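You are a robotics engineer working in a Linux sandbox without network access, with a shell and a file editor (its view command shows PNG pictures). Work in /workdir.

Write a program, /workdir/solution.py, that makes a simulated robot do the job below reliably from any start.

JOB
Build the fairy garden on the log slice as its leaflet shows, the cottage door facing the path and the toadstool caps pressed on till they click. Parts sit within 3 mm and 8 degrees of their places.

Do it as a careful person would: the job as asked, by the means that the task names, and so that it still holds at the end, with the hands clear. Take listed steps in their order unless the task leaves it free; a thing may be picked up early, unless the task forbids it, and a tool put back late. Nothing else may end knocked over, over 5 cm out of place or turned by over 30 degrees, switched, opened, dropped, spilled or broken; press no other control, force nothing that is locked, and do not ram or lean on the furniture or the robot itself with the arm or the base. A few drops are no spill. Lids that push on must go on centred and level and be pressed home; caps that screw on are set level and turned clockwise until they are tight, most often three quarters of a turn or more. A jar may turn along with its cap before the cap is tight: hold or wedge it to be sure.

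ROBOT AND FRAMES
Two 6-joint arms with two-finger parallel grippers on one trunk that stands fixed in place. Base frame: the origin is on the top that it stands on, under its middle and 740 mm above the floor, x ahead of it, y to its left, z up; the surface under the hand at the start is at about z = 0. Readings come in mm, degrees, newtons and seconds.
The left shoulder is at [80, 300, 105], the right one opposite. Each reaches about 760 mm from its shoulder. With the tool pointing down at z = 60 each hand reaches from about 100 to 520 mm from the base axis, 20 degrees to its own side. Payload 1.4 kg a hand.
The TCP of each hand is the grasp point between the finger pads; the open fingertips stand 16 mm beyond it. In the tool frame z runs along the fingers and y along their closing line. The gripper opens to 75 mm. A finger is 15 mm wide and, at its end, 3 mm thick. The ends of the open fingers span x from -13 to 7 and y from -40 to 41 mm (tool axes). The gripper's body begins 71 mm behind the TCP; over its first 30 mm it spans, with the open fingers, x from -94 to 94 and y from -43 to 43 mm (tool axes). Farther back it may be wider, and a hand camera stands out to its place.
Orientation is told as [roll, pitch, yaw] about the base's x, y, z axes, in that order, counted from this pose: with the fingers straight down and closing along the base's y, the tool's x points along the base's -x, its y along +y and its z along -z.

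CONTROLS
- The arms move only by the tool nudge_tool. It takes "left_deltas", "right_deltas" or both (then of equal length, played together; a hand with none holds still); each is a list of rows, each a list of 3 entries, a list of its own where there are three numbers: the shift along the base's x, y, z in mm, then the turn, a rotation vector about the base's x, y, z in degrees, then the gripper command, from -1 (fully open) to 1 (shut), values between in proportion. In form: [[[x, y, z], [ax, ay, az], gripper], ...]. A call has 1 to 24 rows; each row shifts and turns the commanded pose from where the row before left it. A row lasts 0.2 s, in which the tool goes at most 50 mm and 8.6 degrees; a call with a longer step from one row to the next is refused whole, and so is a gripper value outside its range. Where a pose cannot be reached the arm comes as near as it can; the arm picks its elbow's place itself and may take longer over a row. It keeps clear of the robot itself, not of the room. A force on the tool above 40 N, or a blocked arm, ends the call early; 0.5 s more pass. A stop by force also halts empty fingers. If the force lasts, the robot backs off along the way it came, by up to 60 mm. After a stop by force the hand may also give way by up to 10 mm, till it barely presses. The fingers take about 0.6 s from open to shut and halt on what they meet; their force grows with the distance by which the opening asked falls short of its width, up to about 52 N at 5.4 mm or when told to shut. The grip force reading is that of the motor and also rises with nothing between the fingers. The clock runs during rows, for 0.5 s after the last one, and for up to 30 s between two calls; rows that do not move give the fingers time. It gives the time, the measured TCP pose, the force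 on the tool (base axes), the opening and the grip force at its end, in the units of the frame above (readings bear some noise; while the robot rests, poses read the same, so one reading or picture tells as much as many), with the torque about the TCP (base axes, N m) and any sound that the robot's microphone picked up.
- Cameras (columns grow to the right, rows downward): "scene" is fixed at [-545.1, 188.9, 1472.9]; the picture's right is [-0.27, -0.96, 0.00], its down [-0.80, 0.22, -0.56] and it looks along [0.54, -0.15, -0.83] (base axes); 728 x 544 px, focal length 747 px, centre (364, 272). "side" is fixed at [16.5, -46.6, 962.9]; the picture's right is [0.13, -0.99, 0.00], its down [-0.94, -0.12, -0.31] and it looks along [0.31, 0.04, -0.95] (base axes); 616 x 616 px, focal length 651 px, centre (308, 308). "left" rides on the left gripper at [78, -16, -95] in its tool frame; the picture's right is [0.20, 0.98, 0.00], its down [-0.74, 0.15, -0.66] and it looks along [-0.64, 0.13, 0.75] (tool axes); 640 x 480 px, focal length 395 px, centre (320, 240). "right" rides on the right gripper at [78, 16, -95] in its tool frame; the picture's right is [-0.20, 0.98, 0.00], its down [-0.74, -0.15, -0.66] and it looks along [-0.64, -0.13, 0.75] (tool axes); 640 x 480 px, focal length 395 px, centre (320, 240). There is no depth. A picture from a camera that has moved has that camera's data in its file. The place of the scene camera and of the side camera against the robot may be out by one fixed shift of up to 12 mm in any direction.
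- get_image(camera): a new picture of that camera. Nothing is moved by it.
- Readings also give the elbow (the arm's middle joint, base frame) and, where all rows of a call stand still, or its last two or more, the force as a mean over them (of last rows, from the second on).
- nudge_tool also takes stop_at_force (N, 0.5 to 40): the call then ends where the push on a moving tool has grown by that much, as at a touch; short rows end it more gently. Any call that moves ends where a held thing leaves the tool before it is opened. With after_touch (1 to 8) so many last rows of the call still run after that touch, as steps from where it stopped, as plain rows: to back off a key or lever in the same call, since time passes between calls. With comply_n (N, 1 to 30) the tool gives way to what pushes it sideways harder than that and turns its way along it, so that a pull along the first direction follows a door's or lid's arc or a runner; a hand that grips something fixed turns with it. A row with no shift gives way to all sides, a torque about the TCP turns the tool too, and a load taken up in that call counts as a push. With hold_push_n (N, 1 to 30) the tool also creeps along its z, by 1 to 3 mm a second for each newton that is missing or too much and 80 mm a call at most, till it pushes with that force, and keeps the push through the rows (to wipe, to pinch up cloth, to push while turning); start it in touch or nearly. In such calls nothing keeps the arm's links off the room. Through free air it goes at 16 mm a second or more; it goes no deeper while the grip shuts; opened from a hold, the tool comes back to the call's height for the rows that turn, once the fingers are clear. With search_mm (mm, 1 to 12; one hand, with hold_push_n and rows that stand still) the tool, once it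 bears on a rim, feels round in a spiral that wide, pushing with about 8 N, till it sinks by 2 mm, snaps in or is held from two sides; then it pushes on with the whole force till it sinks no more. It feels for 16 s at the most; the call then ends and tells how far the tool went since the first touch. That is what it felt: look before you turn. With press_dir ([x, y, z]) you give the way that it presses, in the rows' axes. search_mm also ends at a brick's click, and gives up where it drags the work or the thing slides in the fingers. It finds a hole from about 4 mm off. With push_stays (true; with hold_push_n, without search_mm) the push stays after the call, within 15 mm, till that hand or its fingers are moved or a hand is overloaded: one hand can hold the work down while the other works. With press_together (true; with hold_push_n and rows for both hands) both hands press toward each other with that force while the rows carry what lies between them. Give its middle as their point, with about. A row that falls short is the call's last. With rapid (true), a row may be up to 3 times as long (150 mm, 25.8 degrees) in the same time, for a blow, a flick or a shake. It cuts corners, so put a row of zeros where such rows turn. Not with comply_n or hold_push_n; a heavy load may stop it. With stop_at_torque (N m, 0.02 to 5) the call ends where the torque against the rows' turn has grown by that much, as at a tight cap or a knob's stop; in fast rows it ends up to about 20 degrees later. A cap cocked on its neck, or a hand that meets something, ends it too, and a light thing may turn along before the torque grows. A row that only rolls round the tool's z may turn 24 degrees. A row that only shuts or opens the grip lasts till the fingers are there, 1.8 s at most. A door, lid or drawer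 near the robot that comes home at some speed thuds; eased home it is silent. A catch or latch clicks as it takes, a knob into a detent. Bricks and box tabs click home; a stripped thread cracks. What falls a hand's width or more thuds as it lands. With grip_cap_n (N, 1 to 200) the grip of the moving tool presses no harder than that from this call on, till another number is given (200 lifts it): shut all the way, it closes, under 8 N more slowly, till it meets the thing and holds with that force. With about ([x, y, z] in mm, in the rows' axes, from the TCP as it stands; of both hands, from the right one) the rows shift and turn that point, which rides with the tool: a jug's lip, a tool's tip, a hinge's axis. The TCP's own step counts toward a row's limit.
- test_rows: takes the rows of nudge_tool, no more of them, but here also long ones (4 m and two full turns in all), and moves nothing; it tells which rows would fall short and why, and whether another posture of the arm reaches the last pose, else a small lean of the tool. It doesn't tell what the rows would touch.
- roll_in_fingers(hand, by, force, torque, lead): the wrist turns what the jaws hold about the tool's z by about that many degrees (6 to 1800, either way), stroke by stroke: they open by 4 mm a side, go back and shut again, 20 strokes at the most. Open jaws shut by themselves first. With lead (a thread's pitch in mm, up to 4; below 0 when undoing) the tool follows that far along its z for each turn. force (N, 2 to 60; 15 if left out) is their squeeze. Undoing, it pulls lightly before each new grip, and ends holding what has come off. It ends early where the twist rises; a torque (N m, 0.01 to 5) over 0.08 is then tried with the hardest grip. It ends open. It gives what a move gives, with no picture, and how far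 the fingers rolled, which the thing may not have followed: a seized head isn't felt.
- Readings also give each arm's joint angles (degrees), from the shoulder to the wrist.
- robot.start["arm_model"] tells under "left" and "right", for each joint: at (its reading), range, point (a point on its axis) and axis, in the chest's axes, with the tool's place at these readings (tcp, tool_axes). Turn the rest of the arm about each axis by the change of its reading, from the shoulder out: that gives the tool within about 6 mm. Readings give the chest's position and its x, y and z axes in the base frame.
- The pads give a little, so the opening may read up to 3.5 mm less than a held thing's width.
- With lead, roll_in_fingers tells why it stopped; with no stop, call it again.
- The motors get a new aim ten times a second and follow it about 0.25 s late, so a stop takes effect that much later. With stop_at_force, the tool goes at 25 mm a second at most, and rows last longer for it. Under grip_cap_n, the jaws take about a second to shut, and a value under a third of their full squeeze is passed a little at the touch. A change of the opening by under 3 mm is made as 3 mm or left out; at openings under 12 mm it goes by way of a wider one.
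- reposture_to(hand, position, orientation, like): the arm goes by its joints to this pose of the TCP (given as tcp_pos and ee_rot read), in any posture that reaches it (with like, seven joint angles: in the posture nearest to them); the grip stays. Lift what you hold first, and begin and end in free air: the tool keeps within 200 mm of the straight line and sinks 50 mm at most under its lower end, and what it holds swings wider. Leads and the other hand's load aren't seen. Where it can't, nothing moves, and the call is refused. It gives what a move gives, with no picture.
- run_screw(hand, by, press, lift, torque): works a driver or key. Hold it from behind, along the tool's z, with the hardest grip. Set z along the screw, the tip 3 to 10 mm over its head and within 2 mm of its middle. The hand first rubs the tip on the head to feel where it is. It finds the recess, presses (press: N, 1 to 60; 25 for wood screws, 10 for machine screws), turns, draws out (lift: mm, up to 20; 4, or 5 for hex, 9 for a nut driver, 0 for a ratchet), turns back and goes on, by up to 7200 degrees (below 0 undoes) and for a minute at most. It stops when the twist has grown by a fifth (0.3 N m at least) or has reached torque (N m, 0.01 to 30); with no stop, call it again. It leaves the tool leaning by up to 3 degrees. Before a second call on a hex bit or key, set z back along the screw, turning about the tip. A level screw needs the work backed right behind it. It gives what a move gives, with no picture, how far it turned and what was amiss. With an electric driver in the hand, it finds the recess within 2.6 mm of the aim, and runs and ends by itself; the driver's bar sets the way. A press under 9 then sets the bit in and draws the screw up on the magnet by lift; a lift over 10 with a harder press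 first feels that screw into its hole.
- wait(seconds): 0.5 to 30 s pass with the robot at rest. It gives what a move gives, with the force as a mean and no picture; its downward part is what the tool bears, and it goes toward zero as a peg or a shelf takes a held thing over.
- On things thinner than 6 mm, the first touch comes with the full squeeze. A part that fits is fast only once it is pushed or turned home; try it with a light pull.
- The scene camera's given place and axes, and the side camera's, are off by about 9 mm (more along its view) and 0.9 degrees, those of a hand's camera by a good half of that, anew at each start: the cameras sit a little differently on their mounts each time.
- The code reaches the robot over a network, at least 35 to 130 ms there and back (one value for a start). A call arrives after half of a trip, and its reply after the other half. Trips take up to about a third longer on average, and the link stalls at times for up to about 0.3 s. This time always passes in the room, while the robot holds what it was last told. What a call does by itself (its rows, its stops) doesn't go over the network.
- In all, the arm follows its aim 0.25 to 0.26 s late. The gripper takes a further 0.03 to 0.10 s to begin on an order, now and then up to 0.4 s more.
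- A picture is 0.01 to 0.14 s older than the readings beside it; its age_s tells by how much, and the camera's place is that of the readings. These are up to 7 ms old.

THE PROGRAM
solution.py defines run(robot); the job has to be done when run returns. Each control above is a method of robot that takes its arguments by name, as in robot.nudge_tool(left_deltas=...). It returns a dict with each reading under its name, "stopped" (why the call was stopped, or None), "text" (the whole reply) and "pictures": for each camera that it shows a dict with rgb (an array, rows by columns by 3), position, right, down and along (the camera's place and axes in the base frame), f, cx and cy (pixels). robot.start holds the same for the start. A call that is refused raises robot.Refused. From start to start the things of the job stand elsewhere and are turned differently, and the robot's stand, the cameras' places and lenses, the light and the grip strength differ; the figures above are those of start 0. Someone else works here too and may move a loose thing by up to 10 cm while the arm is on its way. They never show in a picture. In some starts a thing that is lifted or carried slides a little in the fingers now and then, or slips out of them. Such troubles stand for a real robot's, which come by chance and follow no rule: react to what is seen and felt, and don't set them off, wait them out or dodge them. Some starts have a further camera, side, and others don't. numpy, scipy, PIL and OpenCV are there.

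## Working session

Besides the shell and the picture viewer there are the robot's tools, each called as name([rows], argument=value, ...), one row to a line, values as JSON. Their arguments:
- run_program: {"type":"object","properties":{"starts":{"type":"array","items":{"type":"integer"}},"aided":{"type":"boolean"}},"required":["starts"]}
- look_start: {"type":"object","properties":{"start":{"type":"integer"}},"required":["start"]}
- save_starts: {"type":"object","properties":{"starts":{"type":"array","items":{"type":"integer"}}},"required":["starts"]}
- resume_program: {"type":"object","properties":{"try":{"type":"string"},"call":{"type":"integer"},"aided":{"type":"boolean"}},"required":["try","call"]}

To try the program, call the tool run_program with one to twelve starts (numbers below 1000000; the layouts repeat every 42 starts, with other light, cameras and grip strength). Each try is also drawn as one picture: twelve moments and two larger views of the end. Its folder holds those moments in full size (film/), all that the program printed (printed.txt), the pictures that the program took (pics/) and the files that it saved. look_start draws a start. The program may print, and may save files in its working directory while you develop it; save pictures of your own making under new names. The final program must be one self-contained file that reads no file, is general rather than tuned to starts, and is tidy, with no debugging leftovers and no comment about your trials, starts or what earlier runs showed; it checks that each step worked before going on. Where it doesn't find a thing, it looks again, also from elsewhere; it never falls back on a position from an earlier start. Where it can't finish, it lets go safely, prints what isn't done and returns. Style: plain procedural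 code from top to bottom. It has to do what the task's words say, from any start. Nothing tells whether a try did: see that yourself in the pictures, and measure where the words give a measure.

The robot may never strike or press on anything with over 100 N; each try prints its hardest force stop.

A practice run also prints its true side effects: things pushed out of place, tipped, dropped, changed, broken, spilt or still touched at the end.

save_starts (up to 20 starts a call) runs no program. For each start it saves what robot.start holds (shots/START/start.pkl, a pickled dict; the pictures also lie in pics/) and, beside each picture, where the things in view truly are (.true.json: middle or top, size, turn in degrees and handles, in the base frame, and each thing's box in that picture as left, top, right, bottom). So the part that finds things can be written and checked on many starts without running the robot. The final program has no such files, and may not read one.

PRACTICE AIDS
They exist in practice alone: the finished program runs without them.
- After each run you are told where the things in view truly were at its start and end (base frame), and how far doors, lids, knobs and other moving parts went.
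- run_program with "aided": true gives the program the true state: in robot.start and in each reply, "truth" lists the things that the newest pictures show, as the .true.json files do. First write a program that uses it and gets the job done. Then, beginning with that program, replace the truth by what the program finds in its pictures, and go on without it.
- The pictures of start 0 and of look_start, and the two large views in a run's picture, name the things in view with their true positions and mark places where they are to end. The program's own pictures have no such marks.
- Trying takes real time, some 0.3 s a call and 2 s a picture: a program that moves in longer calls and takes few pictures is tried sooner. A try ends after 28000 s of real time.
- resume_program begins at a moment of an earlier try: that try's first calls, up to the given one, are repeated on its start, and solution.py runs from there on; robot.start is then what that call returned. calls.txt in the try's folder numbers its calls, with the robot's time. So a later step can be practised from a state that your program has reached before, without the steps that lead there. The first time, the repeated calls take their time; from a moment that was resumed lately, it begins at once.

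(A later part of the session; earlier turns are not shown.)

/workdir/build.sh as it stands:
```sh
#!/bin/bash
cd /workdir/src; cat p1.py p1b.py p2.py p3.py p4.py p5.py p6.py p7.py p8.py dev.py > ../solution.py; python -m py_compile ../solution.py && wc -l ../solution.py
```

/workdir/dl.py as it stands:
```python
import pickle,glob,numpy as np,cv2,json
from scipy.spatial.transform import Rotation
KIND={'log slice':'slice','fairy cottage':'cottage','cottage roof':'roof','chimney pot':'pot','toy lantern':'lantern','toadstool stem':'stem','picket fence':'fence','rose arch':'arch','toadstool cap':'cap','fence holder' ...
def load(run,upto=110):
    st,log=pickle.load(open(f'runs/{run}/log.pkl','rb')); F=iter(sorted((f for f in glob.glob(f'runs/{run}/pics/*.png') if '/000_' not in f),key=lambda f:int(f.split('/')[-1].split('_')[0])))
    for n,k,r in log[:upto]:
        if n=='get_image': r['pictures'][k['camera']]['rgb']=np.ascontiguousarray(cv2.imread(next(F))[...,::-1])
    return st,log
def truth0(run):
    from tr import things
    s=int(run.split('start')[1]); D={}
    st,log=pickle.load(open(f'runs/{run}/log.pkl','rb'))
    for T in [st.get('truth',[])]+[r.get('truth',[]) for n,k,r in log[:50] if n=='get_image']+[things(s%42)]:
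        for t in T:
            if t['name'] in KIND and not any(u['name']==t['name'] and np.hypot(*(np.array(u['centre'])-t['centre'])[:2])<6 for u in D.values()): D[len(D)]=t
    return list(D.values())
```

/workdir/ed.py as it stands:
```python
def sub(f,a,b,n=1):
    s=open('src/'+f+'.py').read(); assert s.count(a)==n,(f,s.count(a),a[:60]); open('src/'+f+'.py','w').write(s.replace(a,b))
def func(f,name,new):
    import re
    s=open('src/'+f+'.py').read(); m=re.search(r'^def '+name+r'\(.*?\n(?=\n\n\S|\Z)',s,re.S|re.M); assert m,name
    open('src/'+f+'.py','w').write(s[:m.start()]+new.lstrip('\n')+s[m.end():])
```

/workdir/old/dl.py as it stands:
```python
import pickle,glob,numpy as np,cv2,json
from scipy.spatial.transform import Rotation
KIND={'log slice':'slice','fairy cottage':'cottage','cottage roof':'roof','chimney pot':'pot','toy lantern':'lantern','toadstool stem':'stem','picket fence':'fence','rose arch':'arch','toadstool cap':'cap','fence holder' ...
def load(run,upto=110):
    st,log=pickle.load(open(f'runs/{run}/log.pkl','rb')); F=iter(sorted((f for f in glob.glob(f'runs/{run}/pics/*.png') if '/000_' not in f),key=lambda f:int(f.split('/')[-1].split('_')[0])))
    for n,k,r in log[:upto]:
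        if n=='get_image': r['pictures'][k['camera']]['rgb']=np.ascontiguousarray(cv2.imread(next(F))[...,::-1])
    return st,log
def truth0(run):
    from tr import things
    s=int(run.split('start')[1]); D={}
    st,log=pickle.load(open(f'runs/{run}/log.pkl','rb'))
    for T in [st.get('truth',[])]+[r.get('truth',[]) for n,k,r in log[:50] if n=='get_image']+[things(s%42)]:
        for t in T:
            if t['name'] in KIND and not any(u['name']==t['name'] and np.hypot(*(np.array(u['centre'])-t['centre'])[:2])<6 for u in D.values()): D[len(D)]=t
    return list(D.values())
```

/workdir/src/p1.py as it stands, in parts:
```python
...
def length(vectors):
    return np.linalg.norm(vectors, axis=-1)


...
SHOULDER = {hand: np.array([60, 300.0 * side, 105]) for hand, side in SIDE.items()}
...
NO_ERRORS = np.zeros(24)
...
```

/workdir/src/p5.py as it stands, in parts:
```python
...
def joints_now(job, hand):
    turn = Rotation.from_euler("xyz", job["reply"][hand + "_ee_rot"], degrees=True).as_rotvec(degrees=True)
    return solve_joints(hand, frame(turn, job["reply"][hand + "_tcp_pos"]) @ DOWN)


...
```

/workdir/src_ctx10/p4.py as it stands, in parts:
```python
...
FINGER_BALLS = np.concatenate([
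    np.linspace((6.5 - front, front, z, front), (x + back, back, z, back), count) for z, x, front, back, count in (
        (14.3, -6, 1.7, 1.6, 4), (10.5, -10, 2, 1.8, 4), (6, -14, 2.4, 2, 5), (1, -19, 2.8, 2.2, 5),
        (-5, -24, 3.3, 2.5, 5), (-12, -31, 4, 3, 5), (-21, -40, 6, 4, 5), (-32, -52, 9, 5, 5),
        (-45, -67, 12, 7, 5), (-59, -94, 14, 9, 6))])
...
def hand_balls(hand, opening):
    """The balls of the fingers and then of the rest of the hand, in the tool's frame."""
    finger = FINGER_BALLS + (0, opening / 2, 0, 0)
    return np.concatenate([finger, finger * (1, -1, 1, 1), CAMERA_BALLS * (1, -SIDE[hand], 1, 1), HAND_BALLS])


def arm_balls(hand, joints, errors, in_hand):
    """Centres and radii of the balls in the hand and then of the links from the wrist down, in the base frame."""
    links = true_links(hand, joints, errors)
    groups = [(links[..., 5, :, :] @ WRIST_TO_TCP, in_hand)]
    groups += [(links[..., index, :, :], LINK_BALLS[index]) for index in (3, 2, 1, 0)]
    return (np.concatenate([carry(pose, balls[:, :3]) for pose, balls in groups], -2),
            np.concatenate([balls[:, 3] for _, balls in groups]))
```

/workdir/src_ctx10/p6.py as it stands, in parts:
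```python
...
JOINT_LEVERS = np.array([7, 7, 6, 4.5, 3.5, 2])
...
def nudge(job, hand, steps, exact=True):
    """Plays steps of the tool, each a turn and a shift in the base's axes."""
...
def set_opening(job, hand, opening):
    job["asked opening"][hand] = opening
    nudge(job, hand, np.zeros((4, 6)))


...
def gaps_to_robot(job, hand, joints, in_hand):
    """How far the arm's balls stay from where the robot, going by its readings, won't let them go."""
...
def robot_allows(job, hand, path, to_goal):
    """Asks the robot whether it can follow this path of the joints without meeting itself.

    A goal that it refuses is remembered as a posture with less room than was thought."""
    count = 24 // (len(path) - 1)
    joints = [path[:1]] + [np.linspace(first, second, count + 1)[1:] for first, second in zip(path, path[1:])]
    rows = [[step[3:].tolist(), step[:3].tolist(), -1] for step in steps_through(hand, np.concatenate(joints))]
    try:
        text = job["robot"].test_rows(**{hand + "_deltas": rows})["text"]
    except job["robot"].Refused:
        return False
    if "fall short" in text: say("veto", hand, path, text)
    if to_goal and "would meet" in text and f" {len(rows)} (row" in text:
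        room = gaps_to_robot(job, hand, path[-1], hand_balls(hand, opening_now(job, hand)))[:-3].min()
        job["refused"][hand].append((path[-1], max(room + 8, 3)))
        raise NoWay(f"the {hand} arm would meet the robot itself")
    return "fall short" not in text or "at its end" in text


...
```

```bash
cd /workdir; cat t21.py; cat > t29.py <<'E'
from off2 import *
def show(run,i,h):
    st,log=pickle.load(open(f'runs/{run}/log.pkl','rb'))
    n,k,r=log[i-1]
    job={'reply':r,'refused':{h:[]}}; j=joints_now(job,h); B=hand_balls(h,r[h+'_grip_width']); g=gaps_to_robot(job,h,j,B)[:-3]
    c,rad=arm_balls(h,j,NO_ERRORS,B); nf=2*len(FINGER_BALLS)
    print(run,i,j.round(),'gap',g.min().round(1),g.argmin(),'cam',g[nf:nf+5].round(),'hand',g[nf+5:len(B)].min().round(),'links',g[len(B):].round())
    print('    cam rel shoulder',(c[nf:nf+5]-SHOULDER[h]*(1,1,0)).round().tolist(),'worst',(c[g.argmin()]-SHOULDER[h]*(1,1,0)).round())
for run,i,h in [('027_start840016',449,'left'),('027_start840016',480,'left'),('027_start840016',514,'left'),('027_start840003',106,'right'),('027_start840019',283,'left')]: show(run,i,h)
E
python t29.py
```

```text
from off2 import *
import re
names=['fA']*len(FINGER_BALLS)+['fB']*len(FINGER_BALLS)+['cam']*5+['hand']*16+['link']*30
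out={}
for d in sorted(glob.glob('runs/01[789]_start*')+glob.glob('runs/02*_start*')):
    st,log=pickle.load(open(d+'/log.pkl','rb')); last=st
    for n,k,r in log:
        if isinstance(r,dict) and n in('test_rows','nudge_tool') and 'would meet' in r['text']:
            h=[x for x in HANDS if x+'_deltas' in k][0]; rows=k[h+'_deltas']
            T=read_tool(h,joints_now({'reply':last},h)); P=[]
            for s,a,g in rows:
                T=T.copy(); T[:3,:3]=frame(a)[:3,:3]@T[:3,:3]; T[:3,3]+=s; P.append(T)
            m=re.search(r'row (\d+): (the arm would meet [^;]*); short by ([\d.]+) mm',r['text'])
            if not m: print(d,n,r['text'][:400]) if len(out)<3 or n=='nudge_tool' and np.random.rand()<.15 else 0; continue
            J=solve_joints(h,P[int(m[1])-1]); op=last[h+'_grip_width']
            if np.isnan(J).any(): continue
            key=(d[5:],h,m[2][19:],tuple(np.round(J/6)))
            if key not in out:
                g=gaps_to_robot(h,J,hand_balls(h,op))[:-3]; c=arm_balls(h,J,NO_ERRORS,hand_balls(h,op))[0][g.argmin()]
                out[key]=(n[:4],int(m[1])==len(rows),J.round(),round(op),float(m[3]),names[g.argmin()],round(g.min(),1),c.round())
        if isinstance(r,dict) and 'left_tcp_pos' in r: last=r
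seen=collections.Counter()
for k,v in out.items():
    seen[k[:3]]+=1
    if seen[k[:3]]<=3: print(*k[:3],*v)
print(len(out))
027_start840016 449 [ -6. -28. 143.  67.  91.  37.] gap 14.6 43 cam [38. 29. 25. 32. 28.] hand 16.0 links [45. 45. 45. 45. 45. 45. 45. 45. 45. 45. 45. 45. 45. 45. 45.]
    cam rel shoulder [[104.0, -15.0, 164.0], [91.0, -33.0, 162.0], [77.0, -51.0, 160.0], [65.0, -67.0, 157.0], [52.0, -87.0, 155.0]] worst [ 84.  17. 109.]
027_start840016 480 [ 36. -20. 143.  69.  98. -41.] gap 13.3 92 cam [45. 38. 28. 29. 16.] hand 19.0 links [45. 45. 45. 45. 45. 45. 45. 45. 45. 45. 45. 45. 45. 45. 45.]
    cam rel shoulder [[112.0, -36.0, 160.0], [104.0, -16.0, 164.0], [95.0, 5.0, 166.0], [87.0, 24.0, 168.0], [76.0, 45.0, 172.0]] worst [ 75. -38. 105.]
027_start840016 514 [-32. -16. 140.  73.  77.  39.] gap 11.2 38 cam [45. 45. 45. 45. 45.] hand 19.0 links [45. 45. 45. 45. 45. 45. 45. 45. 45. 45. 45. 45. 45. 45. 45.]
    cam rel shoulder [[118.0, 28.0, 168.0], [115.0, 6.0, 174.0], [113.0, -15.0, 180.0], [111.0, -35.0, 184.0], [110.0, -58.0, 191.0]] worst [ 78.  18. 102.]
027_start840003 106 [-48. -23. 136.  73.  82. -34.] gap 10.7 102 cam [45. 31. 29. 31. 11.] hand 30.0 links [45. 45. 45. 45. 45. 45. 45. 45. 45. 45. 45. 45. 45. 45. 45.]
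    cam rel shoulder [[63.0, -97.0, 183.0], [43.0, -87.0, 181.0], [23.0, -78.0, 179.0], [5.0, -68.0, 177.0], [-16.0, -56.0, 177.0]] worst [-16. -56. 177.]
027_start840019 283 [ 30. -32. 140.  72.  88.  27.] gap 9.1 0 cam [34. 32. 30. 33. 20.] hand 12.0 links [45. 45. 45. 45. 45. 45. 45. 45. 45. 45. 45. 45. 45. 45. 45.]
    cam rel shoulder [[68.0, -65.0, 184.0], [46.0, -67.0, 182.0], [23.0, -70.0, 180.0], [3.0, -73.0, 177.0], [-20.0, -78.0, 176.0]] worst [ 60. -50.  54.]
```

```bash
cd /workdir; python - <<'E'
from ed import *
sub('p6','''    A goal that it refuses is remembered as a posture with less room than was thought."""
    count = 24 // (len(path) - 1)
    joints = [path[:1]] + [np.linspace(first, second, count + 1)[1:] for first, second in zip(path, path[1:])]
''','''    Only rows of some length can fall short. A goal that it refuses is remembered as having less room than was thought."""
    counts = np.clip(length(np.diff(path, axis=0) * JOINT_LEVERS) // 30, 1, 24 // (len(path) - 1)).astype(int)
    joints = [path[:1]] + [np.linspace(*leg, count + 1)[1:] for *leg, count in zip(path, path[1:], counts)]
''')
sub('p6','''    nudge(job, hand, np.zeros((4, 6)))''','''    nudge(job, hand, np.zeros((4, 6)), exact=False)''')
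E
./build.sh; awk '$1>=96 && $1<=200' runs/027_start840003/say.txt | grep -v "stock\|confirm\|choose" | cut -c1-200; awk '$1>=465 && $1<=520' runs/027_start840017/say.txt | cut -c1-200 | head -30
```

```text
1958 ../solution.py
96 175s travel right [[-27.0, -12.0, 125.0, 77.0, 95.0, -31.0], [-48.0, -24.0, 131.0, 79.0, 82.0, -34.0]]
100 180s observe cottage 0.56 0.68 1.0 509 [0.15, -0.17, -0.19, 1.54, 1.63, 1.25]
104 184s observe cottage 0.52 0.65 0.96 505 [0.02, -0.4, 0.15, 1.19, 0.59, 0.78]
106 185s SETBACK a move of the right hand ended early: out of reach
109 187s travel right [[-20.0, -35.0, 95.0, 80.0, 90.0, 0.0]]
111 190s travel left [[68.0, 53.0, 36.0, 62.0, 60.0, 93.0]]
116 200s travel left [[69.0, 45.0, 62.0, 37.0, 61.0, 91.0]]
121 203s travel left [[66.0, 39.0, 51.0, 55.0, 61.0, 6.0], [69.0, 37.0, 55.0, 55.0, 67.0, -99.0]]
125 214s ====== cottage (0, 52, 28, 0)
125 214s plan [135.7, -376.07, 30.05] right 9.14 50 5.56 [0.0, 22.0, 0.0] True
127 223s travel left [[-20.0, -35.0, 95.0, 80.0, 90.0, 0.0]]
130 233s travel right [[-61.0, -20.0, 130.0, 82.0, 72.0, -47.0]]
134 238s observe cottage 0.52 0.67 0.97 500 [0.34, -0.4, 0.13, 0.46, 1.27, 1.02]
138 241s observe cottage 0.53 0.63 0.96 490 [0.17, -0.23, 0.27, 0.83, 0.98, 1.03]
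141 244s gripped cottage 50 53.0 [-0.09, 0.17, -0.0, -0.92, -0.09, 0.32]
142 246s SETBACK a move of the right hand ended early: out of reach
145 248s travel right [[-20.0, -35.0, 95.0, 80.0, 90.0, 0.0]]
147 252s travel left [[67.0, 48.0, 35.0, 68.0, 58.0, 111.0]]
153 261s travel left [[69.0, 32.0, 38.0, 65.0, 69.0, 13.0], [78.0, 37.0, 63.0, 42.0, 80.0, -86.0]]
158 273s travel left [[79.0, 48.0, 33.0, 68.0, 84.0, -75.0]]
163 277s travel left [[-20.0, -35.0, 95.0, 80.0, 90.0, 0.0]]
166 287s travel right [[39.0, 6.0, 108.0, 77.0, 110.0, -58.0]]
171 296s travel right [[-10.0, 12.0, 98.0, 81.0, 74.0, 29.0]]
175 305s slice []
175 305s slice [(0.82, 308.0, -346.0), (0.25, 213.0, -1049.0)]
175 305s ====== cottage (0, 52, 28, 0)
175 305s plan [135.88, -375.06, 30.05] right 10.6 44 -0.0 [-11.0, 0.0, 0.0] True
177 317s travel right [[-53.0, -24.0, 127.0, 84.0, 98.0, 52.0]]
181 323s observe cottage 0.73 0.83 0.98 427 [-0.31, 0.44, -0.03, -1.18, -1.7, 0.16]
185 326s observe cottage 0.7 0.78 0.95 411 [-0.41, 0.4, 0.08, -0.72, -0.93, 0.39]
188 329s gripped cottage 44 43.7 [-0.05, -0.27, -0.37, -0.37, 1.22, 2.25]
193 333s follow [0.25, 0.38, 0.35, 0.37, 0.37]
193 333s load cottage 0.53 403 [-5.01, 0.1, 2.87, 0.35, -0.98, 0.18] 43.7
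193 333s ====== cottage (0, 52, 28, 0)
195 333s travel right [[-48.0, -29.0, 112.0, 85.0, 101.0, 41.0], [-16.0, 11.0, 89.0, 84.0, 92.0, 76.0]]
199 340s follow [0.55, 0.57, 0.49, 0.51, 0.56]
199 340s load cottage 0.75 406 [-5.6, -0.4, -2.48, -0.2, -1.27, 0.66] 43.7
199 340s observe slice 0.51 0.66 0.43 391 [-0.1, 0.08, 0.06, 1.91, 1.0, 0.54]
199 340s line up [2.1, -3.97, 28.79] 10.39
467 525s observe cap 0.52 0.84 1.0 131 [-0.2, 0.02, 0.14, 0.28, -0.04, 0.83]
467 525s ====== cap (-84, 6, 66, 0)
467 525s plan [657.51, 231.34, 9.5] left 2.01 32 36.0 [0.0, 0.0, 0.0] True
470 527s travel left [[30.0, 30.0, 54.0, 61.0, 99.0, -0.0], [6.0, 55.0, 43.0, 45.0, 87.0, -6.0]]
474 533s observe cap -0.0 0.09 1.0 140 [-0.01, -0.0, -0.01, 0.57, -1.57, 0.93]
474 533s SETBACK the cap isn't where it was
477 535s travel left [[-3.0, 43.0, 34.0, 78.0, 73.0, 109.0]]
482 543s travel left [[24.0, 39.0, 49.0, 68.0, 121.0, -108.0]]
488 556s travel left [[20.0, 11.0, 94.0, 35.0, 115.0, -109.0]]
491 559s stock lantern 0.59 [(0.81, 0.41)]
491 559s stock peg holder 0.67 [(0.87, 0.51)]
491 559s stock cap -0.0 [(-0.0, 1.0), (-0.0, 1.0), (-0.0, 1.0)]
491 559s stock cap 0.52 [(0.6, 1.0)]
491 559s cap [(0.0, 391.0, 37.0), (0.0, 438.0, 67.0), (0.0, 290.0, 143.0)]
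491 559s cap [(0.76, 675.0, 164.0), (0.25, 605.0, 15.0), (0.23, 365.0, 246.0), (0.21, 604.0, 60.0), (0.18, 490.0, 112.0), (0.17, 883.0, -355.0)]
491 559s choose [0.48, 0.57] [[-180.0, -0.0, -0.0], [0.0, 0.0, 0.0]]
491 559s confirm cap [677.25, 161.44, 9.5] 0.5 [0.52, 0.52, 0.52]
491 559s ====== cap (-84, 6, 66, 0)
491 559s shove left [-113.07, 57.61, -30.63, 763.72, 423.98, 23.66] [-64.72, -47.02, -2.5]
493 575s travel left [[-8.0, 65.0, 40.0, 20.0, 114.0, 106.0]]
499 589s observe cap 0.66 0.84 1.0 133 [-0.23, 0.02, 0.47, 1.5, 0.79, -0.31]
503 592s observe cap 0.65 0.85 0.99 147 [-0.26, 0.15, -0.05, 0.16, 0.73, -0.78]
513 601s travel left [[-4.0, 44.0, 69.0, 17.0, 118.0, 109.0], [-20.0, 38.0, 70.0, 36.0, 67.0, 101.0]]
518 606s travel left [[-26.0, 57.0, 28.0, 70.0, 54.0, 103.0]]
```

run_program(starts=[840022,840023,840024,840025,840027,840028,840029,840030,840031,840032,840033,840034])

```text
start 840022: the program ran to its end; ended at 802 s after 761 calls; force stops 0; side effects: none; picture: runs/028_start840022/film.png
truly, at the start (base frame, mm): log slice middle [357.0, -191.0, 23.0], turned -94.0 degrees; fairy cottage middle [208.0, -406.0, 30.0], turned -174.0 degrees; cottage roof middle [278.0, -565.0, 19.0], turned -125.0 degrees; chimney pot middle [351.0, 253.0, 17.0], turned -96.0 degrees; toy lantern middle [136.0, 66.0, 49.0], turned -105.0 degrees; toadstool stem middle [290.0, -14.0, 24.0], turned -164.0 degrees; toadstool stem middle [201.0, 64.0, 8.0], turned -104.0 degrees; toadstool stem middle [292.0, 150.0, 24.0], turned -104.0 degrees; picket fence middle [355.0, -385.0, 31.0], turned -95.0 degrees; picket fence middle [399.0, -389.0, 31.0], turned -95.0 degrees; rose arch middle [442.0, -393.0, 50.0], turned -95.0 degrees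; toadstool cap middle [417.0, 123.0, 10.0], turned 55.0 degrees; toadstool cap middle [434.0, 0.0, 10.0], turned -113.0 degrees; toadstool cap middle [227.0, 224.0, 10.0], turned -177.0 degrees; fence holder middle [399.0, -389.0, 10.0], turned -95.0 degrees; handle bar middle [382.0, 490.0, 32.0], turned -84.0 degrees
truly, at the end (base frame, mm): log slice middle [357.0, -191.0, 23.0], turned -94.0 degrees; fairy cottage middle [410.0, -193.0, 58.0], turned -94.0 degrees; cottage roof middle [410.0, -194.0, 99.0], turned 87.0 degrees; chimney pot middle [410.0, -193.0, 125.0], turned -151.0 degrees; toy lantern middle [348.0, -246.0, 67.0], turned -169.0 degrees; toadstool stem middle [422.0, -125.0, 51.0], turned 11.0 degrees; toadstool stem middle [404.0, -270.0, 51.0], turned -45.0 degrees; toadstool stem middle [369.0, -107.0, 51.0], turned -96.0 degrees; picket fence middle [303.0, -121.0, 49.0], turned -122.0 degrees; picket fence middle [295.0, -252.0, 49.0], turned -66.0 degrees; rose arch middle [269.0, -185.0, 68.0], turned -94.0 degrees; toadstool cap middle [369.0, -107.0, 76.0], turned 36.0 degrees; toadstool cap middle [422.0, -125.0, 76.0], turned -147.0 degrees; toadstool cap middle [404.0, -270.0, 76.0], turned 117.0 degrees; thumb nut middle [292.0, 470.0, 7.0], turned -90.0 degrees; fence holder middle [398.0, -389.0, 10.0], turned -95.0 degrees
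The garden is built.

start 840023: the program ran to its end; ended at 878 s after 758 calls; force stops 0; side effects: none; picture: runs/028_start840023/film.png
truly, at the start (base frame, mm): log slice middle [249.0, -192.0, 23.0], turned 1.0 degrees; fairy cottage middle [279.0, -543.0, 30.0], turned -24.0 degrees; cottage roof middle [183.0, -421.0, 19.0], turned 147.0 degrees; chimney pot middle [177.0, 163.0, 17.0], turned 104.0 degrees; toy lantern middle [242.0, 189.0, 49.0], turned -90.0 degrees; toadstool stem middle [321.0, 158.0, 24.0], turned -17.0 degrees; toadstool stem middle [112.0, -1.0, 24.0], turned -12.0 degrees; toadstool stem middle [451.0, -81.0, 24.0], turned -81.0 degrees; picket fence middle [357.0, -400.0, 31.0], turned -99.0 degrees; picket fence middle [401.0, -407.0, 31.0], turned -99.0 degrees; rose arch middle [444.0, -414.0, 50.0], turned -99.0 degrees; toadstool cap middle [119.0, 190.0, 10.0], turned -93.0 degrees; toadstool cap middle [451.0, 34.0, 10.0], turned -50.0 degrees; toadstool cap middle [470.0, 122.0, 10.0], turned 137.0 degrees; fence holder middle [401.0, -407.0, 10.0], turned -99.0 degrees; fairy garden leaflet middle [610.0, -256.0, 133.0], turned -84.0 degrees
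truly, at the end (base frame, mm): log slice middle [249.0, -192.0, 23.0], turned 1.0 degrees; fairy cottage middle [248.0, -140.0, 58.0], turned 1.0 degrees; cottage roof middle [249.0, -140.0, 99.0], turned -179.0 degrees; chimney pot middle [249.0, -140.0, 125.0], turned 74.0 degrees; toy lantern middle [305.0, -197.0, 67.0], turned -148.0 degrees; toadstool stem middle [165.0, -186.0, 51.0], turned -91.0 degrees; toadstool stem middle [178.0, -133.0, 51.0], turned 62.0 degrees; toadstool stem middle [324.0, -139.0, 51.0], turned 139.0 degrees; picket fence middle [183.0, -251.0, 49.0], turned -28.0 degrees; picket fence middle [315.0, -250.0, 49.0], turned 28.0 degrees; rose arch middle [250.0, -279.0, 68.0], turned 1.0 degrees; toadstool cap middle [324.0, -139.0, 76.0], turned 13.0 degrees; toadstool cap middle [165.0, -186.0, 76.0], turned -83.0 degrees; toadstool cap middle [178.0, -133.0, 76.0], turned 94.0 degrees; thumb nut middle [292.0, 470.0, 7.0], turned -90.0 degrees; fence holder middle [401.0, -407.0, 10.0], turned -99.0 degrees
The garden is built.

start 840024: the program ran to its end; ended at 822 s after 751 calls; force stops 0; side effects: none; picture: runs/028_start840024/film.png
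truly, at the start (base frame, mm): log slice middle [423.0, 153.0, 23.0], turned -135.0 degrees; fairy cottage middle [133.0, 70.0, 30.0], turned 52.0 degrees; cottage roof middle [264.0, 57.0, 19.0], turned -129.0 degrees; chimney pot middle [338.0, 409.0, 8.0], turned -95.0 degrees; toy lantern middle [448.0, 549.0, 49.0], turned -113.0 degrees; toadstool stem middle [611.0, 363.0, 24.0], turned -147.0 degrees; toadstool stem middle [291.0, 313.0, 24.0], turned 102.0 degrees; toadstool stem middle [733.0, 268.0, 24.0], turned -65.0 degrees; picket fence middle [239.0, -67.0, 31.0], turned -152.0 degrees; picket fence middle [259.0, -106.0, 31.0], turned -152.0 degrees; rose arch middle [280.0, -145.0, 50.0], turned -152.0 degrees; toadstool cap middle [713.0, 372.0, 10.0], turned -100.0 degrees; toadstool cap middle [535.0, 581.0, 10.0], turned -7.0 degrees; toadstool cap middle [528.0, 347.0, 10.0], turned -19.0 degrees; peg holder middle [416.0, 471.0, 10.0], turned -113.0 degrees; fence holder middle [259.0, -106.0, 10.0], turned -152.0 degrees
truly, at the end (base frame, mm): log slice middle [423.0, 153.0, 23.0], turned -135.0 degrees; fairy cottage middle [460.0, 117.0, 58.0], turned -135.0 degrees; cottage roof middle [459.0, 116.0, 99.0], turned -135.0 degrees; chimney pot middle [459.0, 116.0, 125.0], turned -10.0 degrees; toy lantern middle [379.0, 117.0, 67.0], turned -178.0 degrees; toadstool stem middle [486.0, 207.0, 51.0], turned -177.0 degrees; toadstool stem middle [515.0, 160.0, 51.0], turned 75.0 degrees; toadstool stem middle [405.0, 62.0, 51.0], turned -59.0 degrees; picket fence middle [427.0, 241.0, 49.0], turned -163.0 degrees; picket fence middle [334.0, 148.0, 49.0], turned -107.0 degrees; rose arch middle [360.0, 215.0, 68.0], turned -135.0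 degrees; toadstool cap middle [405.0, 62.0, 76.0], turned -118.0 degrees; toadstool cap middle [486.0, 207.0, 76.0], turned -70.0 degrees; toadstool cap middle [515.0, 160.0, 76.0], turned -83.0 degrees; peg holder middle [416.0, 471.0, 10.0], turned -113.0 degrees; fence holder middle [258.0, -106.0, 10.0], turned -152.0 degrees
The garden is built.

start 840025: the program ran to its end; ended at 852 s after 748 calls; force stops 0; side effects: none; picture: runs/028_start840025/film.png
truly, at the start (base frame, mm): log slice middle [265.0, -195.0, 23.0], turned 90.0 degrees; fairy cottage middle [249.0, -397.0, 30.0], turned 174.0 degrees; cottage roof middle [211.0, -533.0, 19.0], turned 85.0 degrees; chimney pot middle [202.0, 72.0, 17.0], turned -101.0 degrees; toy lantern middle [263.0, 191.0, 49.0], turned -90.0 degrees; toadstool stem middle [416.0, 86.0, 24.0], turned -123.0 degrees; toadstool stem middle [77.0, 85.0, 24.0], turned -60.0 degrees; toadstool stem middle [234.0, -30.0, 24.0], turned -22.0 degrees; picket fence middle [353.0, -414.0, 31.0], turned -84.0 degrees; picket fence middle [397.0, -409.0, 31.0], turned -84.0 degrees; rose arch middle [440.0, -405.0, 50.0], turned -84.0 degrees; toadstool cap middle [335.0, -8.0, 10.0], turned 21.0 degrees; toadstool cap middle [153.0, 15.0, 10.0], turned -13.0 degrees; toadstool cap middle [111.0, 167.0, 10.0], turned -53.0 degrees; fence holder middle [397.0, -409.0, 10.0], turned -84.0 degrees; fairy garden leaflet middle [591.0, -226.0, 133.0], turned -94.0 degrees
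truly, at the end (base frame, mm): log slice middle [265.0, -195.0, 23.0], turned 90.0 degrees; fairy cottage middle [213.0, -195.0, 58.0], turned 90.0 degrees; cottage roof middle [212.0, -195.0, 99.0], turned -90.0 degrees; chimney pot middle [212.0, -195.0, 125.0], turned -146.0 degrees; toy lantern middle [271.0, -139.0, 67.0], turned -163.0 degrees; toadstool stem middle [213.0, -119.0, 51.0], turned -121.0 degrees; toadstool stem middle [260.0, -279.0, 51.0], turned 145.0 degrees; toadstool stem middle [206.0, -265.0, 51.0], turned -34.0 degrees; picket fence middle [325.0, -260.0, 49.0], turned 62.0 degrees; picket fence middle [324.0, -129.0, 49.0], turned 118.0 degrees; rose arch middle [353.0, -195.0, 68.0], turned 90.0 degrees; toadstool cap middle [260.0, -279.0, 76.0], turned -24.0 degrees; toadstool cap middle [206.0, -265.0, 76.0], turned -122.0 degrees; toadstool cap middle [213.0, -119.0, 76.0], turned -125.0 degrees; fence holder middle [396.0, -410.0, 10.0], turned -84.0 degrees; handle bar middle [382.0, 490.0, 32.0], turned -84.0 degrees
Setback: the cap isn't where it was
The garden is built.

start 840027: the program ran to its end; ended at 1133 s after 915 calls; force stops 0; side effects: none; picture: runs/028_start840027/film.png
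truly, at the start (base frame, mm): log slice middle [311.0, -143.0, 23.0], turned -89.0 degrees; fairy cottage middle [404.0, -502.0, 30.0], turned -151.0 degrees; cottage roof middle [139.0, -434.0, 19.0], turned 145.0 degrees; chimney pot middle [317.0, 80.0, 8.0], turned -83.0 degrees; toy lantern middle [255.0, 186.0, 49.0], turned -81.0 degrees; toadstool stem middle [350.0, 92.0, 24.0], turned 51.0 degrees; toadstool stem middle [146.0, -69.0, 24.0], turned -89.0 degrees; toadstool stem middle [197.0, 200.0, 24.0], turned -140.0 degrees; picket fence middle [263.0, -350.0, 31.0], turned -123.0 degrees; picket fence middle [300.0, -374.0, 31.0], turned -123.0 degrees; rose arch middle [337.0, -399.0, 50.0], turned -123.0 degrees; toadstool cap middle [359.0, 181.0, 10.0], turned 24.0 degrees; toadstool cap middle [142.0, 107.0, 10.0], turned -15.0 degrees; toadstool cap middle [155.0, 256.0, 10.0], turned 67.0 degrees; fence holder middle [300.0, -374.0, 10.0], turned -123.0 degrees; handle bar middle [382.0, 490.0, 32.0], turned -84.0 degrees
truly, at the end (base frame, mm): log slice middle [311.0, -143.0, 23.0], turned -89.0 degrees; fairy cottage middle [362.0, -142.0, 58.0], turned -89.0 degrees; cottage roof middle [361.0, -141.0, 99.0], turned 91.0 degrees; chimney pot middle [361.0, -141.0, 125.0], turned -51.0 degrees; toy lantern middle [306.0, -199.0, 67.0], turned 180.0 degrees; toadstool stem middle [365.0, -218.0, 51.0], turned -97.0 degrees; toadstool stem middle [369.0, -72.0, 51.0], turned -121.0 degrees; toadstool stem middle [314.0, -59.0, 51.0], turned 152.0 degrees; picket fence middle [250.0, -79.0, 49.0], turned -116.0 degrees; picket fence middle [253.0, -211.0, 49.0], turned -61.0 degrees; rose arch middle [223.0, -145.0, 68.0], turned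 -89.0 degrees; toadstool cap middle [314.0, -59.0, 76.0], turned 39.0 degrees; toadstool cap middle [369.0, -72.0, 76.0], turned -29.0 degrees; toadstool cap middle [365.0, -218.0, 76.0], turned -154.0 degrees; fence holder middle [299.0, -374.0, 10.0], turned -123.0 degrees; thumb nut middle [292.0, 470.0, 7.0], turned -90.0 degrees
Setback: the stem isn't where it was
Setback: the stem isn't where it was
Setback: the stem isn't where it was
Setback: the right arm would meet the robot itself
Setback: the right arm would meet the robot itself
The garden is built.

start 840028: the program ran to its end; ended at 887 s after 773 calls; force stops 0; side effects: none; picture: runs/028_start840028/film.png
truly, at the start (base frame, mm): log slice middle [332.0, -37.0, 23.0], turned 89.0 degrees; fairy cottage middle [377.0, -362.0, 30.0], turned 146.0 degrees; cottage roof middle [192.0, -388.0, 19.0], turned 30.0 degrees; chimney pot middle [115.0, 14.0, 17.0], turned 123.0 degrees; toy lantern middle [242.0, 289.0, 49.0], turned -90.0 degrees; toadstool stem middle [373.0, 325.0, 24.0], turned -140.0 degrees; toadstool stem middle [309.0, 118.0, 24.0], turned 155.0 degrees; toadstool stem middle [367.0, 159.0, 24.0], turned 39.0 degrees; picket fence middle [337.0, -229.0, 31.0], turned -106.0 degrees; picket fence middle [380.0, -241.0, 31.0], turned -106.0 degrees; rose arch middle [422.0, -253.0, 50.0], turned -106.0 degrees; toadstool cap middle [164.0, 320.0, 10.0], turned 169.0 degrees; toadstool cap middle [404.0, 237.0, 10.0], turned -155.0 degrees; toadstool cap middle [339.0, 236.0, 10.0], turned -52.0 degrees; fence holder middle [380.0, -241.0, 10.0], turned -106.0 degrees; peg holder middle [242.0, 205.0, 10.0], turned -90.0 degrees
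truly, at the end (base frame, mm): log slice middle [332.0, -37.0, 23.0], turned 89.0 degrees; fairy cottage middle [280.0, -36.0, 58.0], turned 90.0 degrees; cottage roof middle [279.0, -37.0, 99.0], turned 90.0 degrees; chimney pot middle [279.0, -37.0, 125.0], turned 61.0 degrees; toy lantern middle [339.0, 19.0, 67.0], turned -155.0 degrees; toadstool stem middle [281.0, 40.0, 51.0], turned -135.0 degrees; toadstool stem middle [271.0, -106.0, 51.0], turned 126.0 degrees; toadstool stem middle [325.0, -121.0, 51.0], turned 36.0 degrees; picket fence middle [390.0, -104.0, 49.0], turned -119.0 degrees; picket fence middle [392.0, 28.0, 49.0], turned -63.0 degrees; rose arch middle [420.0, -38.0, 68.0], turned -91.0 degrees; toadstool cap middle [281.0, 40.0, 76.0], turned 170.0 degrees; toadstool cap middle [325.0, -121.0, 76.0], turned 176.0 degrees; toadstool cap middle [271.0, -106.0, 76.0], turned -113.0 degrees; peg holder middle [242.0, 205.0, 10.0], turned -90.0 degrees; fence holder middle [376.0, -240.0, 10.0], turned -106.0 degrees
The garden is built.

start 840029: the program ran to its end; ended at 1982 s after 1280 calls; force stops 0; side effects: none; picture: runs/028_start840029/film.png
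truly, at the start (base frame, mm): log slice middle [281.0, -189.0, 23.0], turned 86.0 degrees; fairy cottage middle [298.0, -506.0, 30.0], turned 6.0 degrees; cottage roof middle [114.0, -490.0, 19.0], turned -115.0 degrees; chimney pot middle [186.0, 106.0, 17.0], turned 36.0 degrees; toy lantern middle [242.0, 189.0, 49.0], turned -90.0 degrees; toadstool stem middle [348.0, 88.0, 24.0], turned 98.0 degrees; toadstool stem middle [275.0, 276.0, 24.0], turned -94.0 degrees; toadstool stem middle [153.0, 18.0, 24.0], turned 112.0 degrees; picket fence middle [310.0, -389.0, 31.0], turned -96.0 degrees; picket fence middle [353.0, -394.0, 31.0], turned -96.0 degrees; rose arch middle [397.0, -399.0, 50.0], turned -96.0 degrees; toadstool cap middle [352.0, 201.0, 10.0], turned 125.0 degrees; toadstool cap middle [527.0, 73.0, 10.0], turned 101.0 degrees; toadstool cap middle [359.0, 27.0, 10.0], turned -137.0 degrees; fence holder middle [353.0, -394.0, 10.0], turned -96.0 degrees; fairy garden leaflet middle [587.0, -190.0, 133.0], turned -94.0 degrees
truly, at the end (base frame, mm): log slice middle [281.0, -189.0, 23.0], turned 86.0 degrees; fairy cottage middle [230.0, -186.0, 58.0], turned 86.0 degrees; cottage roof middle [229.0, -186.0, 99.0], turned 86.0 degrees; chimney pot middle [229.0, -186.0, 125.0], turned 63.0 degrees; toy lantern middle [242.0, 189.0, 49.0], turned -90.0 degrees; toadstool stem middle [270.0, -272.0, 51.0], turned 87.0 degrees; toadstool stem middle [234.0, -110.0, 51.0], turned -141.0 degrees; toadstool stem middle [217.0, -255.0, 51.0], turned -93.0 degrees; picket fence middle [310.0, -389.0, 31.0], turned -96.0 degrees; picket fence middle [353.0, -394.0, 31.0], turned -96.0 degrees; rose arch middle [397.0, -399.0, 50.0], turned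 -96.0 degrees; toadstool cap middle [270.0, -272.0, 76.0], turned 31.0 degrees; toadstool cap middle [234.0, -110.0, 76.0], turned 96.0 degrees; toadstool cap middle [217.0, -255.0, 76.0], turned -109.0 degrees; fence holder middle [353.0, -394.0, 10.0], turned -96.0 degrees; thumb nut middle [292.0, 470.0, 7.0], turned -90.0 degrees
Setback: a lantern wasn't found
Setback: a lantern wasn't found
Setback: a lantern wasn't found
Setback: a lantern wasn't found
Setback: a lantern wasn't found
Setback: a lantern wasn't found
Not done: lantern, fence, fence, arch

start 840030: the program ran to its end; ended at 1055 s after 903 calls; force stops 0; side effects: none; picture: runs/028_start840030/film.png
truly, at the start (base frame, mm): log slice middle [409.0, 140.0, 23.0], turned -132.0 degrees; fairy cottage middle [189.0, 298.0, 30.0], turned -101.0 degrees; cottage roof middle [213.0, -215.0, 19.0], turned -139.0 degrees; chimney pot middle [499.0, 266.0, 17.0], turned -18.0 degrees; toy lantern middle [588.0, 457.0, 49.0], turned -135.0 degrees; toadstool stem middle [598.0, 549.0, 24.0], turned -123.0 degrees; toadstool stem middle [528.0, 237.0, 24.0], turned -86.0 degrees; toadstool stem middle [208.0, 167.0, 24.0], turned 95.0 degrees; picket fence middle [229.0, -35.0, 31.0], turned -136.0 degrees; picket fence middle [259.0, -66.0, 31.0], turned -136.0 degrees; rose arch middle [290.0, -98.0, 50.0], turned -136.0 degrees; toadstool cap middle [389.0, 412.0, 10.0], turned -37.0 degrees; toadstool cap middle [516.0, 494.0, 10.0], turned 86.0 degrees; toadstool cap middle [638.0, 320.0, 10.0], turned -177.0 degrees; peg holder middle [528.0, 398.0, 10.0], turned -135.0 degrees; fence holder middle [259.0, -66.0, 10.0], turned -136.0 degrees
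truly, at the end (base frame, mm): log slice middle [409.0, 140.0, 23.0], turned -132.0 degrees; fairy cottage middle [448.0, 105.0, 58.0], turned -132.0 degrees; cottage roof middle [448.0, 105.0, 99.0], turned 48.0 degrees; chimney pot middle [448.0, 106.0, 125.0], turned -19.0 degrees; toy lantern middle [367.0, 102.0, 67.0], turned 134.0 degrees; toadstool stem middle [396.0, 49.0, 51.0], turned -144.0 degrees; toadstool stem middle [470.0, 197.0, 51.0], turned -101.0 degrees; toadstool stem middle [501.0, 150.0, 51.0], turned 115.0 degrees; picket fence middle [410.0, 228.0, 49.0], turned 20.0 degrees; picket fence middle [321.0, 131.0, 49.0], turned -104.0 degrees; rose arch middle [344.0, 199.0, 68.0], turned -132.0 degrees; toadstool cap middle [501.0, 150.0, 76.0], turned -69.0 degrees; toadstool cap middle [470.0, 197.0, 76.0], turned 16.0 degrees; toadstool cap middle [396.0, 49.0, 76.0], turned 123.0 degrees; pump barrel middle [-143.0, -360.0, 67.0], turned -135.0 degrees; fence holder middle [258.0, -66.0, 10.0], turned -136.0 degrees
Setback: the fingers didn't shut on the roof as they should
Setback: the roof isn't where it was
Setback: the roof isn't where it was
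The garden is built.

start 840031: the program ran to its end; ended at 728 s after 686 calls; force stops 0; side effects: none; picture: runs/028_start840031/film.png
truly, at the start (base frame, mm): log slice middle [356.0, -292.0, 23.0], turned -90.0 degrees; fairy cottage middle [130.0, -479.0, 30.0], turned -103.0 degrees; cottage roof middle [401.0, -606.0, 19.0], turned -138.0 degrees; chimney pot middle [474.0, -63.0, 17.0], turned -78.0 degrees; toy lantern middle [195.0, 49.0, 49.0], turned -125.0 degrees; toadstool stem middle [150.0, -203.0, 24.0], turned -127.0 degrees; toadstool stem middle [392.0, -29.0, 24.0], turned -166.0 degrees; toadstool stem middle [333.0, 39.0, 24.0], turned 72.0 degrees; picket fence middle [376.0, -478.0, 31.0], turned -95.0 degrees; picket fence middle [419.0, -483.0, 31.0], turned -95.0 degrees; rose arch middle [463.0, -487.0, 50.0], turned -95.0 degrees; toadstool cap middle [154.0, -375.0, 10.0], turned -151.0 degrees; toadstool cap middle [297.0, 154.0, 10.0], turned 171.0 degrees; toadstool cap middle [372.0, -112.0, 10.0], turned 90.0 degrees; handle bar middle [382.0, 390.0, 32.0], turned -84.0 degrees; thumb nut middle [292.0, 370.0, 7.0], turned -90.0 degrees
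truly, at the end (base frame, mm): log slice middle [356.0, -292.0, 23.0], turned -90.0 degrees; fairy cottage middle [408.0, -292.0, 58.0], turned -89.0 degrees; cottage roof middle [407.0, -292.0, 99.0], turned -89.0 degrees; chimney pot middle [407.0, -292.0, 125.0], turned -105.0 degrees; toy lantern middle [350.0, -348.0, 67.0], turned 152.0 degrees; toadstool stem middle [416.0, -222.0, 51.0], turned -84.0 degrees; toadstool stem middle [363.0, -208.0, 51.0], turned 173.0 degrees; toadstool stem middle [408.0, -368.0, 51.0], turned 42.0 degrees; picket fence middle [297.0, -226.0, 49.0], turned -118.0 degrees; picket fence middle [296.0, -358.0, 49.0], turned -62.0 degrees; rose arch middle [268.0, -291.0, 68.0], turned -90.0 degrees; toadstool cap middle [408.0, -368.0, 76.0], turned 166.0 degrees; toadstool cap middle [363.0, -208.0, 76.0], turned 110.0 degrees; toadstool cap middle [416.0, -222.0, 76.0], turned 106.0 degrees; thumb nut middle [292.0, 370.0, 7.0], turned -90.0 degrees; thumb nut middle [292.0, 450.0, 7.0], turned -90.0 degrees
The garden is built.

start 840032: the program ran to its end; ended at 764 s after 695 calls; force stops 0; side effects: none; picture: runs/028_start840032/film.png
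truly, at the start (base frame, mm): log slice middle [337.0, -288.0, 23.0], turned -90.0 degrees; fairy cottage middle [199.0, -660.0, 30.0], turned -71.0 degrees; cottage roof middle [149.0, -505.0, 19.0], turned -10.0 degrees; chimney pot middle [127.0, 176.0, 17.0], turned 123.0 degrees; toy lantern middle [255.0, 93.0, 49.0], turned -90.0 degrees; toadstool stem middle [462.0, -136.0, 24.0], turned -179.0 degrees; toadstool stem middle [163.0, -157.0, 24.0], turned 141.0 degrees; toadstool stem middle [89.0, 63.0, 24.0], turned 10.0 degrees; picket fence middle [307.0, -534.0, 31.0], turned -91.0 degrees; picket fence middle [351.0, -535.0, 31.0], turned -91.0 degrees; rose arch middle [395.0, -535.0, 50.0], turned -91.0 degrees; toadstool cap middle [324.0, 116.0, 10.0], turned -141.0 degrees; toadstool cap middle [383.0, -48.0, 10.0], turned -141.0 degrees; toadstool cap middle [373.0, 35.0, 10.0], turned -10.0 degrees; handle bar middle [382.0, 390.0, 32.0], turned -84.0 degrees; thumb nut middle [292.0, 370.0, 7.0], turned -90.0 degrees
truly, at the end (base frame, mm): log slice middle [337.0, -288.0, 23.0], turned -90.0 degrees; fairy cottage middle [389.0, -288.0, 58.0], turned -90.0 degrees; cottage roof middle [388.0, -287.0, 99.0], turned 90.0 degrees; chimney pot middle [389.0, -288.0, 125.0], turned 34.0 degrees; toy lantern middle [331.0, -344.0, 67.0], turned -165.0 degrees; toadstool stem middle [390.0, -364.0, 51.0], turned -178.0 degrees; toadstool stem middle [397.0, -218.0, 51.0], turned 168.0 degrees; toadstool stem middle [343.0, -204.0, 51.0], turned -48.0 degrees; picket fence middle [278.0, -354.0, 49.0], turned -63.0 degrees; picket fence middle [278.0, -222.0, 49.0], turned -118.0 degrees; rose arch middle [250.0, -288.0, 68.0], turned -90.0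 degrees; toadstool cap middle [390.0, -364.0, 76.0], turned 126.0 degrees; toadstool cap middle [397.0, -218.0, 76.0], turned -143.0 degrees; toadstool cap middle [343.0, -204.0, 76.0], turned -45.0 degrees; thumb nut middle [292.0, 370.0, 7.0], turned -90.0 degrees; thumb nut middle [292.0, 450.0, 7.0], turned -90.0 degrees
The garden is built.

start 840033: the program ran to its end; ended at 862 s after 771 calls; force stops 0; side effects: none; picture: runs/028_start840033/film.png
truly, at the start (base frame, mm): log slice middle [359.0, -49.0, 23.0], turned 177.0 degrees; fairy cottage middle [353.0, -396.0, 30.0], turned 178.0 degrees; cottage roof middle [456.0, -250.0, 19.0], turned -69.0 degrees; chimney pot middle [495.0, 122.0, 17.0], turned -90.0 degrees; toy lantern middle [263.0, 301.0, 49.0], turned -97.0 degrees; toadstool stem middle [221.0, 392.0, 24.0], turned -177.0 degrees; toadstool stem middle [204.0, -15.0, 24.0], turned 74.0 degrees; toadstool stem middle [359.0, 176.0, 24.0], turned 104.0 degrees; picket fence middle [263.0, -250.0, 31.0], turned -104.0 degrees; picket fence middle [306.0, -261.0, 31.0], turned -104.0 degrees; rose arch middle [349.0, -271.0, 50.0], turned -104.0 degrees; toadstool cap middle [149.0, -117.0, 10.0], turned 157.0 degrees; toadstool cap middle [384.0, 235.0, 10.0], turned -87.0 degrees; toadstool cap middle [128.0, 190.0, 10.0], turned 101.0 degrees; fence holder middle [306.0, -261.0, 10.0], turned -104.0 degrees; peg holder middle [253.0, 217.0, 10.0], turned -97.0 degrees
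truly, at the end (base frame, mm): log slice middle [359.0, -49.0, 23.0], turned 177.0 degrees; fairy cottage middle [356.0, -101.0, 58.0], turned 177.0 degrees; cottage roof middle [356.0, -101.0, 99.0], turned -3.0 degrees; chimney pot middle [356.0, -101.0, 125.0], turned -92.0 degrees; toy lantern middle [303.0, -41.0, 67.0], turned -154.0 degrees; toadstool stem middle [281.0, -97.0, 51.0], turned 59.0 degrees; toadstool stem middle [426.0, -113.0, 51.0], turned 55.0 degrees; toadstool stem middle [443.0, -60.0, 51.0], turned 73.0 degrees; picket fence middle [428.0, 6.0, 49.0], turned 149.0 degrees; picket fence middle [296.0, 13.0, 49.0], turned 25.0 degrees; rose arch middle [364.0, 38.0, 68.0], turned 177.0 degrees; toadstool cap middle [426.0, -113.0, 76.0], turned 157.0 degrees; toadstool cap middle [443.0, -60.0, 76.0], turned -149.0 degrees; toadstool cap middle [281.0, -97.0, 76.0], turned -68.0 degrees; fence holder middle [305.0, -261.0, 10.0], turned -104.0 degrees; peg holder middle [253.0, 217.0, 10.0], turned -96.0 degrees
The garden is built.

start 840034: the program ran to its end; ended at 820 s after 779 calls; force stops 0; side effects: none; picture: runs/028_start840034/film.png
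truly, at the start (base frame, mm): log slice middle [325.0, 21.0, 23.0], turned -94.0 degrees; fairy cottage middle [224.0, -339.0, 30.0], turned -29.0 degrees; cottage roof middle [238.0, -166.0, 19.0], turned 110.0 degrees; chimney pot middle [173.0, 196.0, 27.0], turned -144.0 degrees; toy lantern middle [190.0, 364.0, 49.0], turned -95.0 degrees; toadstool stem middle [391.0, 358.0, 24.0], turned 29.0 degrees; toadstool stem middle [451.0, 312.0, 24.0], turned -118.0 degrees; toadstool stem middle [183.0, 425.0, 24.0], turned -20.0 degrees; picket fence middle [350.0, -226.0, 31.0], turned -55.0 degrees; picket fence middle [386.0, -201.0, 31.0], turned -55.0 degrees; rose arch middle [422.0, -175.0, 50.0], turned -55.0 degrees; toadstool cap middle [317.0, 244.0, 10.0], turned 127.0 degrees; toadstool cap middle [453.0, 396.0, 10.0], turned -83.0 degrees; toadstool cap middle [395.0, 245.0, 10.0], turned 29.0 degrees; fence holder middle [386.0, -201.0, 10.0], turned -55.0 degrees; peg holder middle [182.0, 280.0, 10.0], turned -95.0 degrees
truly, at the end (base frame, mm): log slice middle [325.0, 21.0, 23.0], turned -94.0 degrees; fairy cottage middle [376.0, 17.0, 58.0], turned -94.0 degrees; cottage roof middle [376.0, 18.0, 99.0], turned 86.0 degrees; chimney pot middle [376.0, 18.0, 125.0], turned -180.0 degrees; toy lantern middle [315.0, -34.0, 67.0], turned 145.0 degrees; toadstool stem middle [390.0, 87.0, 51.0], turned -67.0 degrees; toadstool stem middle [371.0, -58.0, 51.0], turned -161.0 degrees; picket fence middle [271.0, 91.0, 49.0], turned 57.0 degrees; picket fence middle [262.0, -40.0, 49.0], turned -66.0 degrees; rose arch middle [237.0, 28.0, 68.0], turned -94.0 degrees; toadstool cap middle [390.0, 87.0, 76.0], turned 125.0 degrees; toadstool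 cap middle [371.0, -58.0, 76.0], turned -159.0 degrees; toadstool cap middle [338.0, 104.0, 76.0], turned -22.0 degrees; peg holder middle [182.0, 280.0, 10.0], turned -96.0 degrees; fence holder middle [386.0, -200.0, 10.0], turned -54.0 degrees; pump barrel middle [303.0, -706.0, 67.0], turned -90.0 degrees
The garden is built.
```

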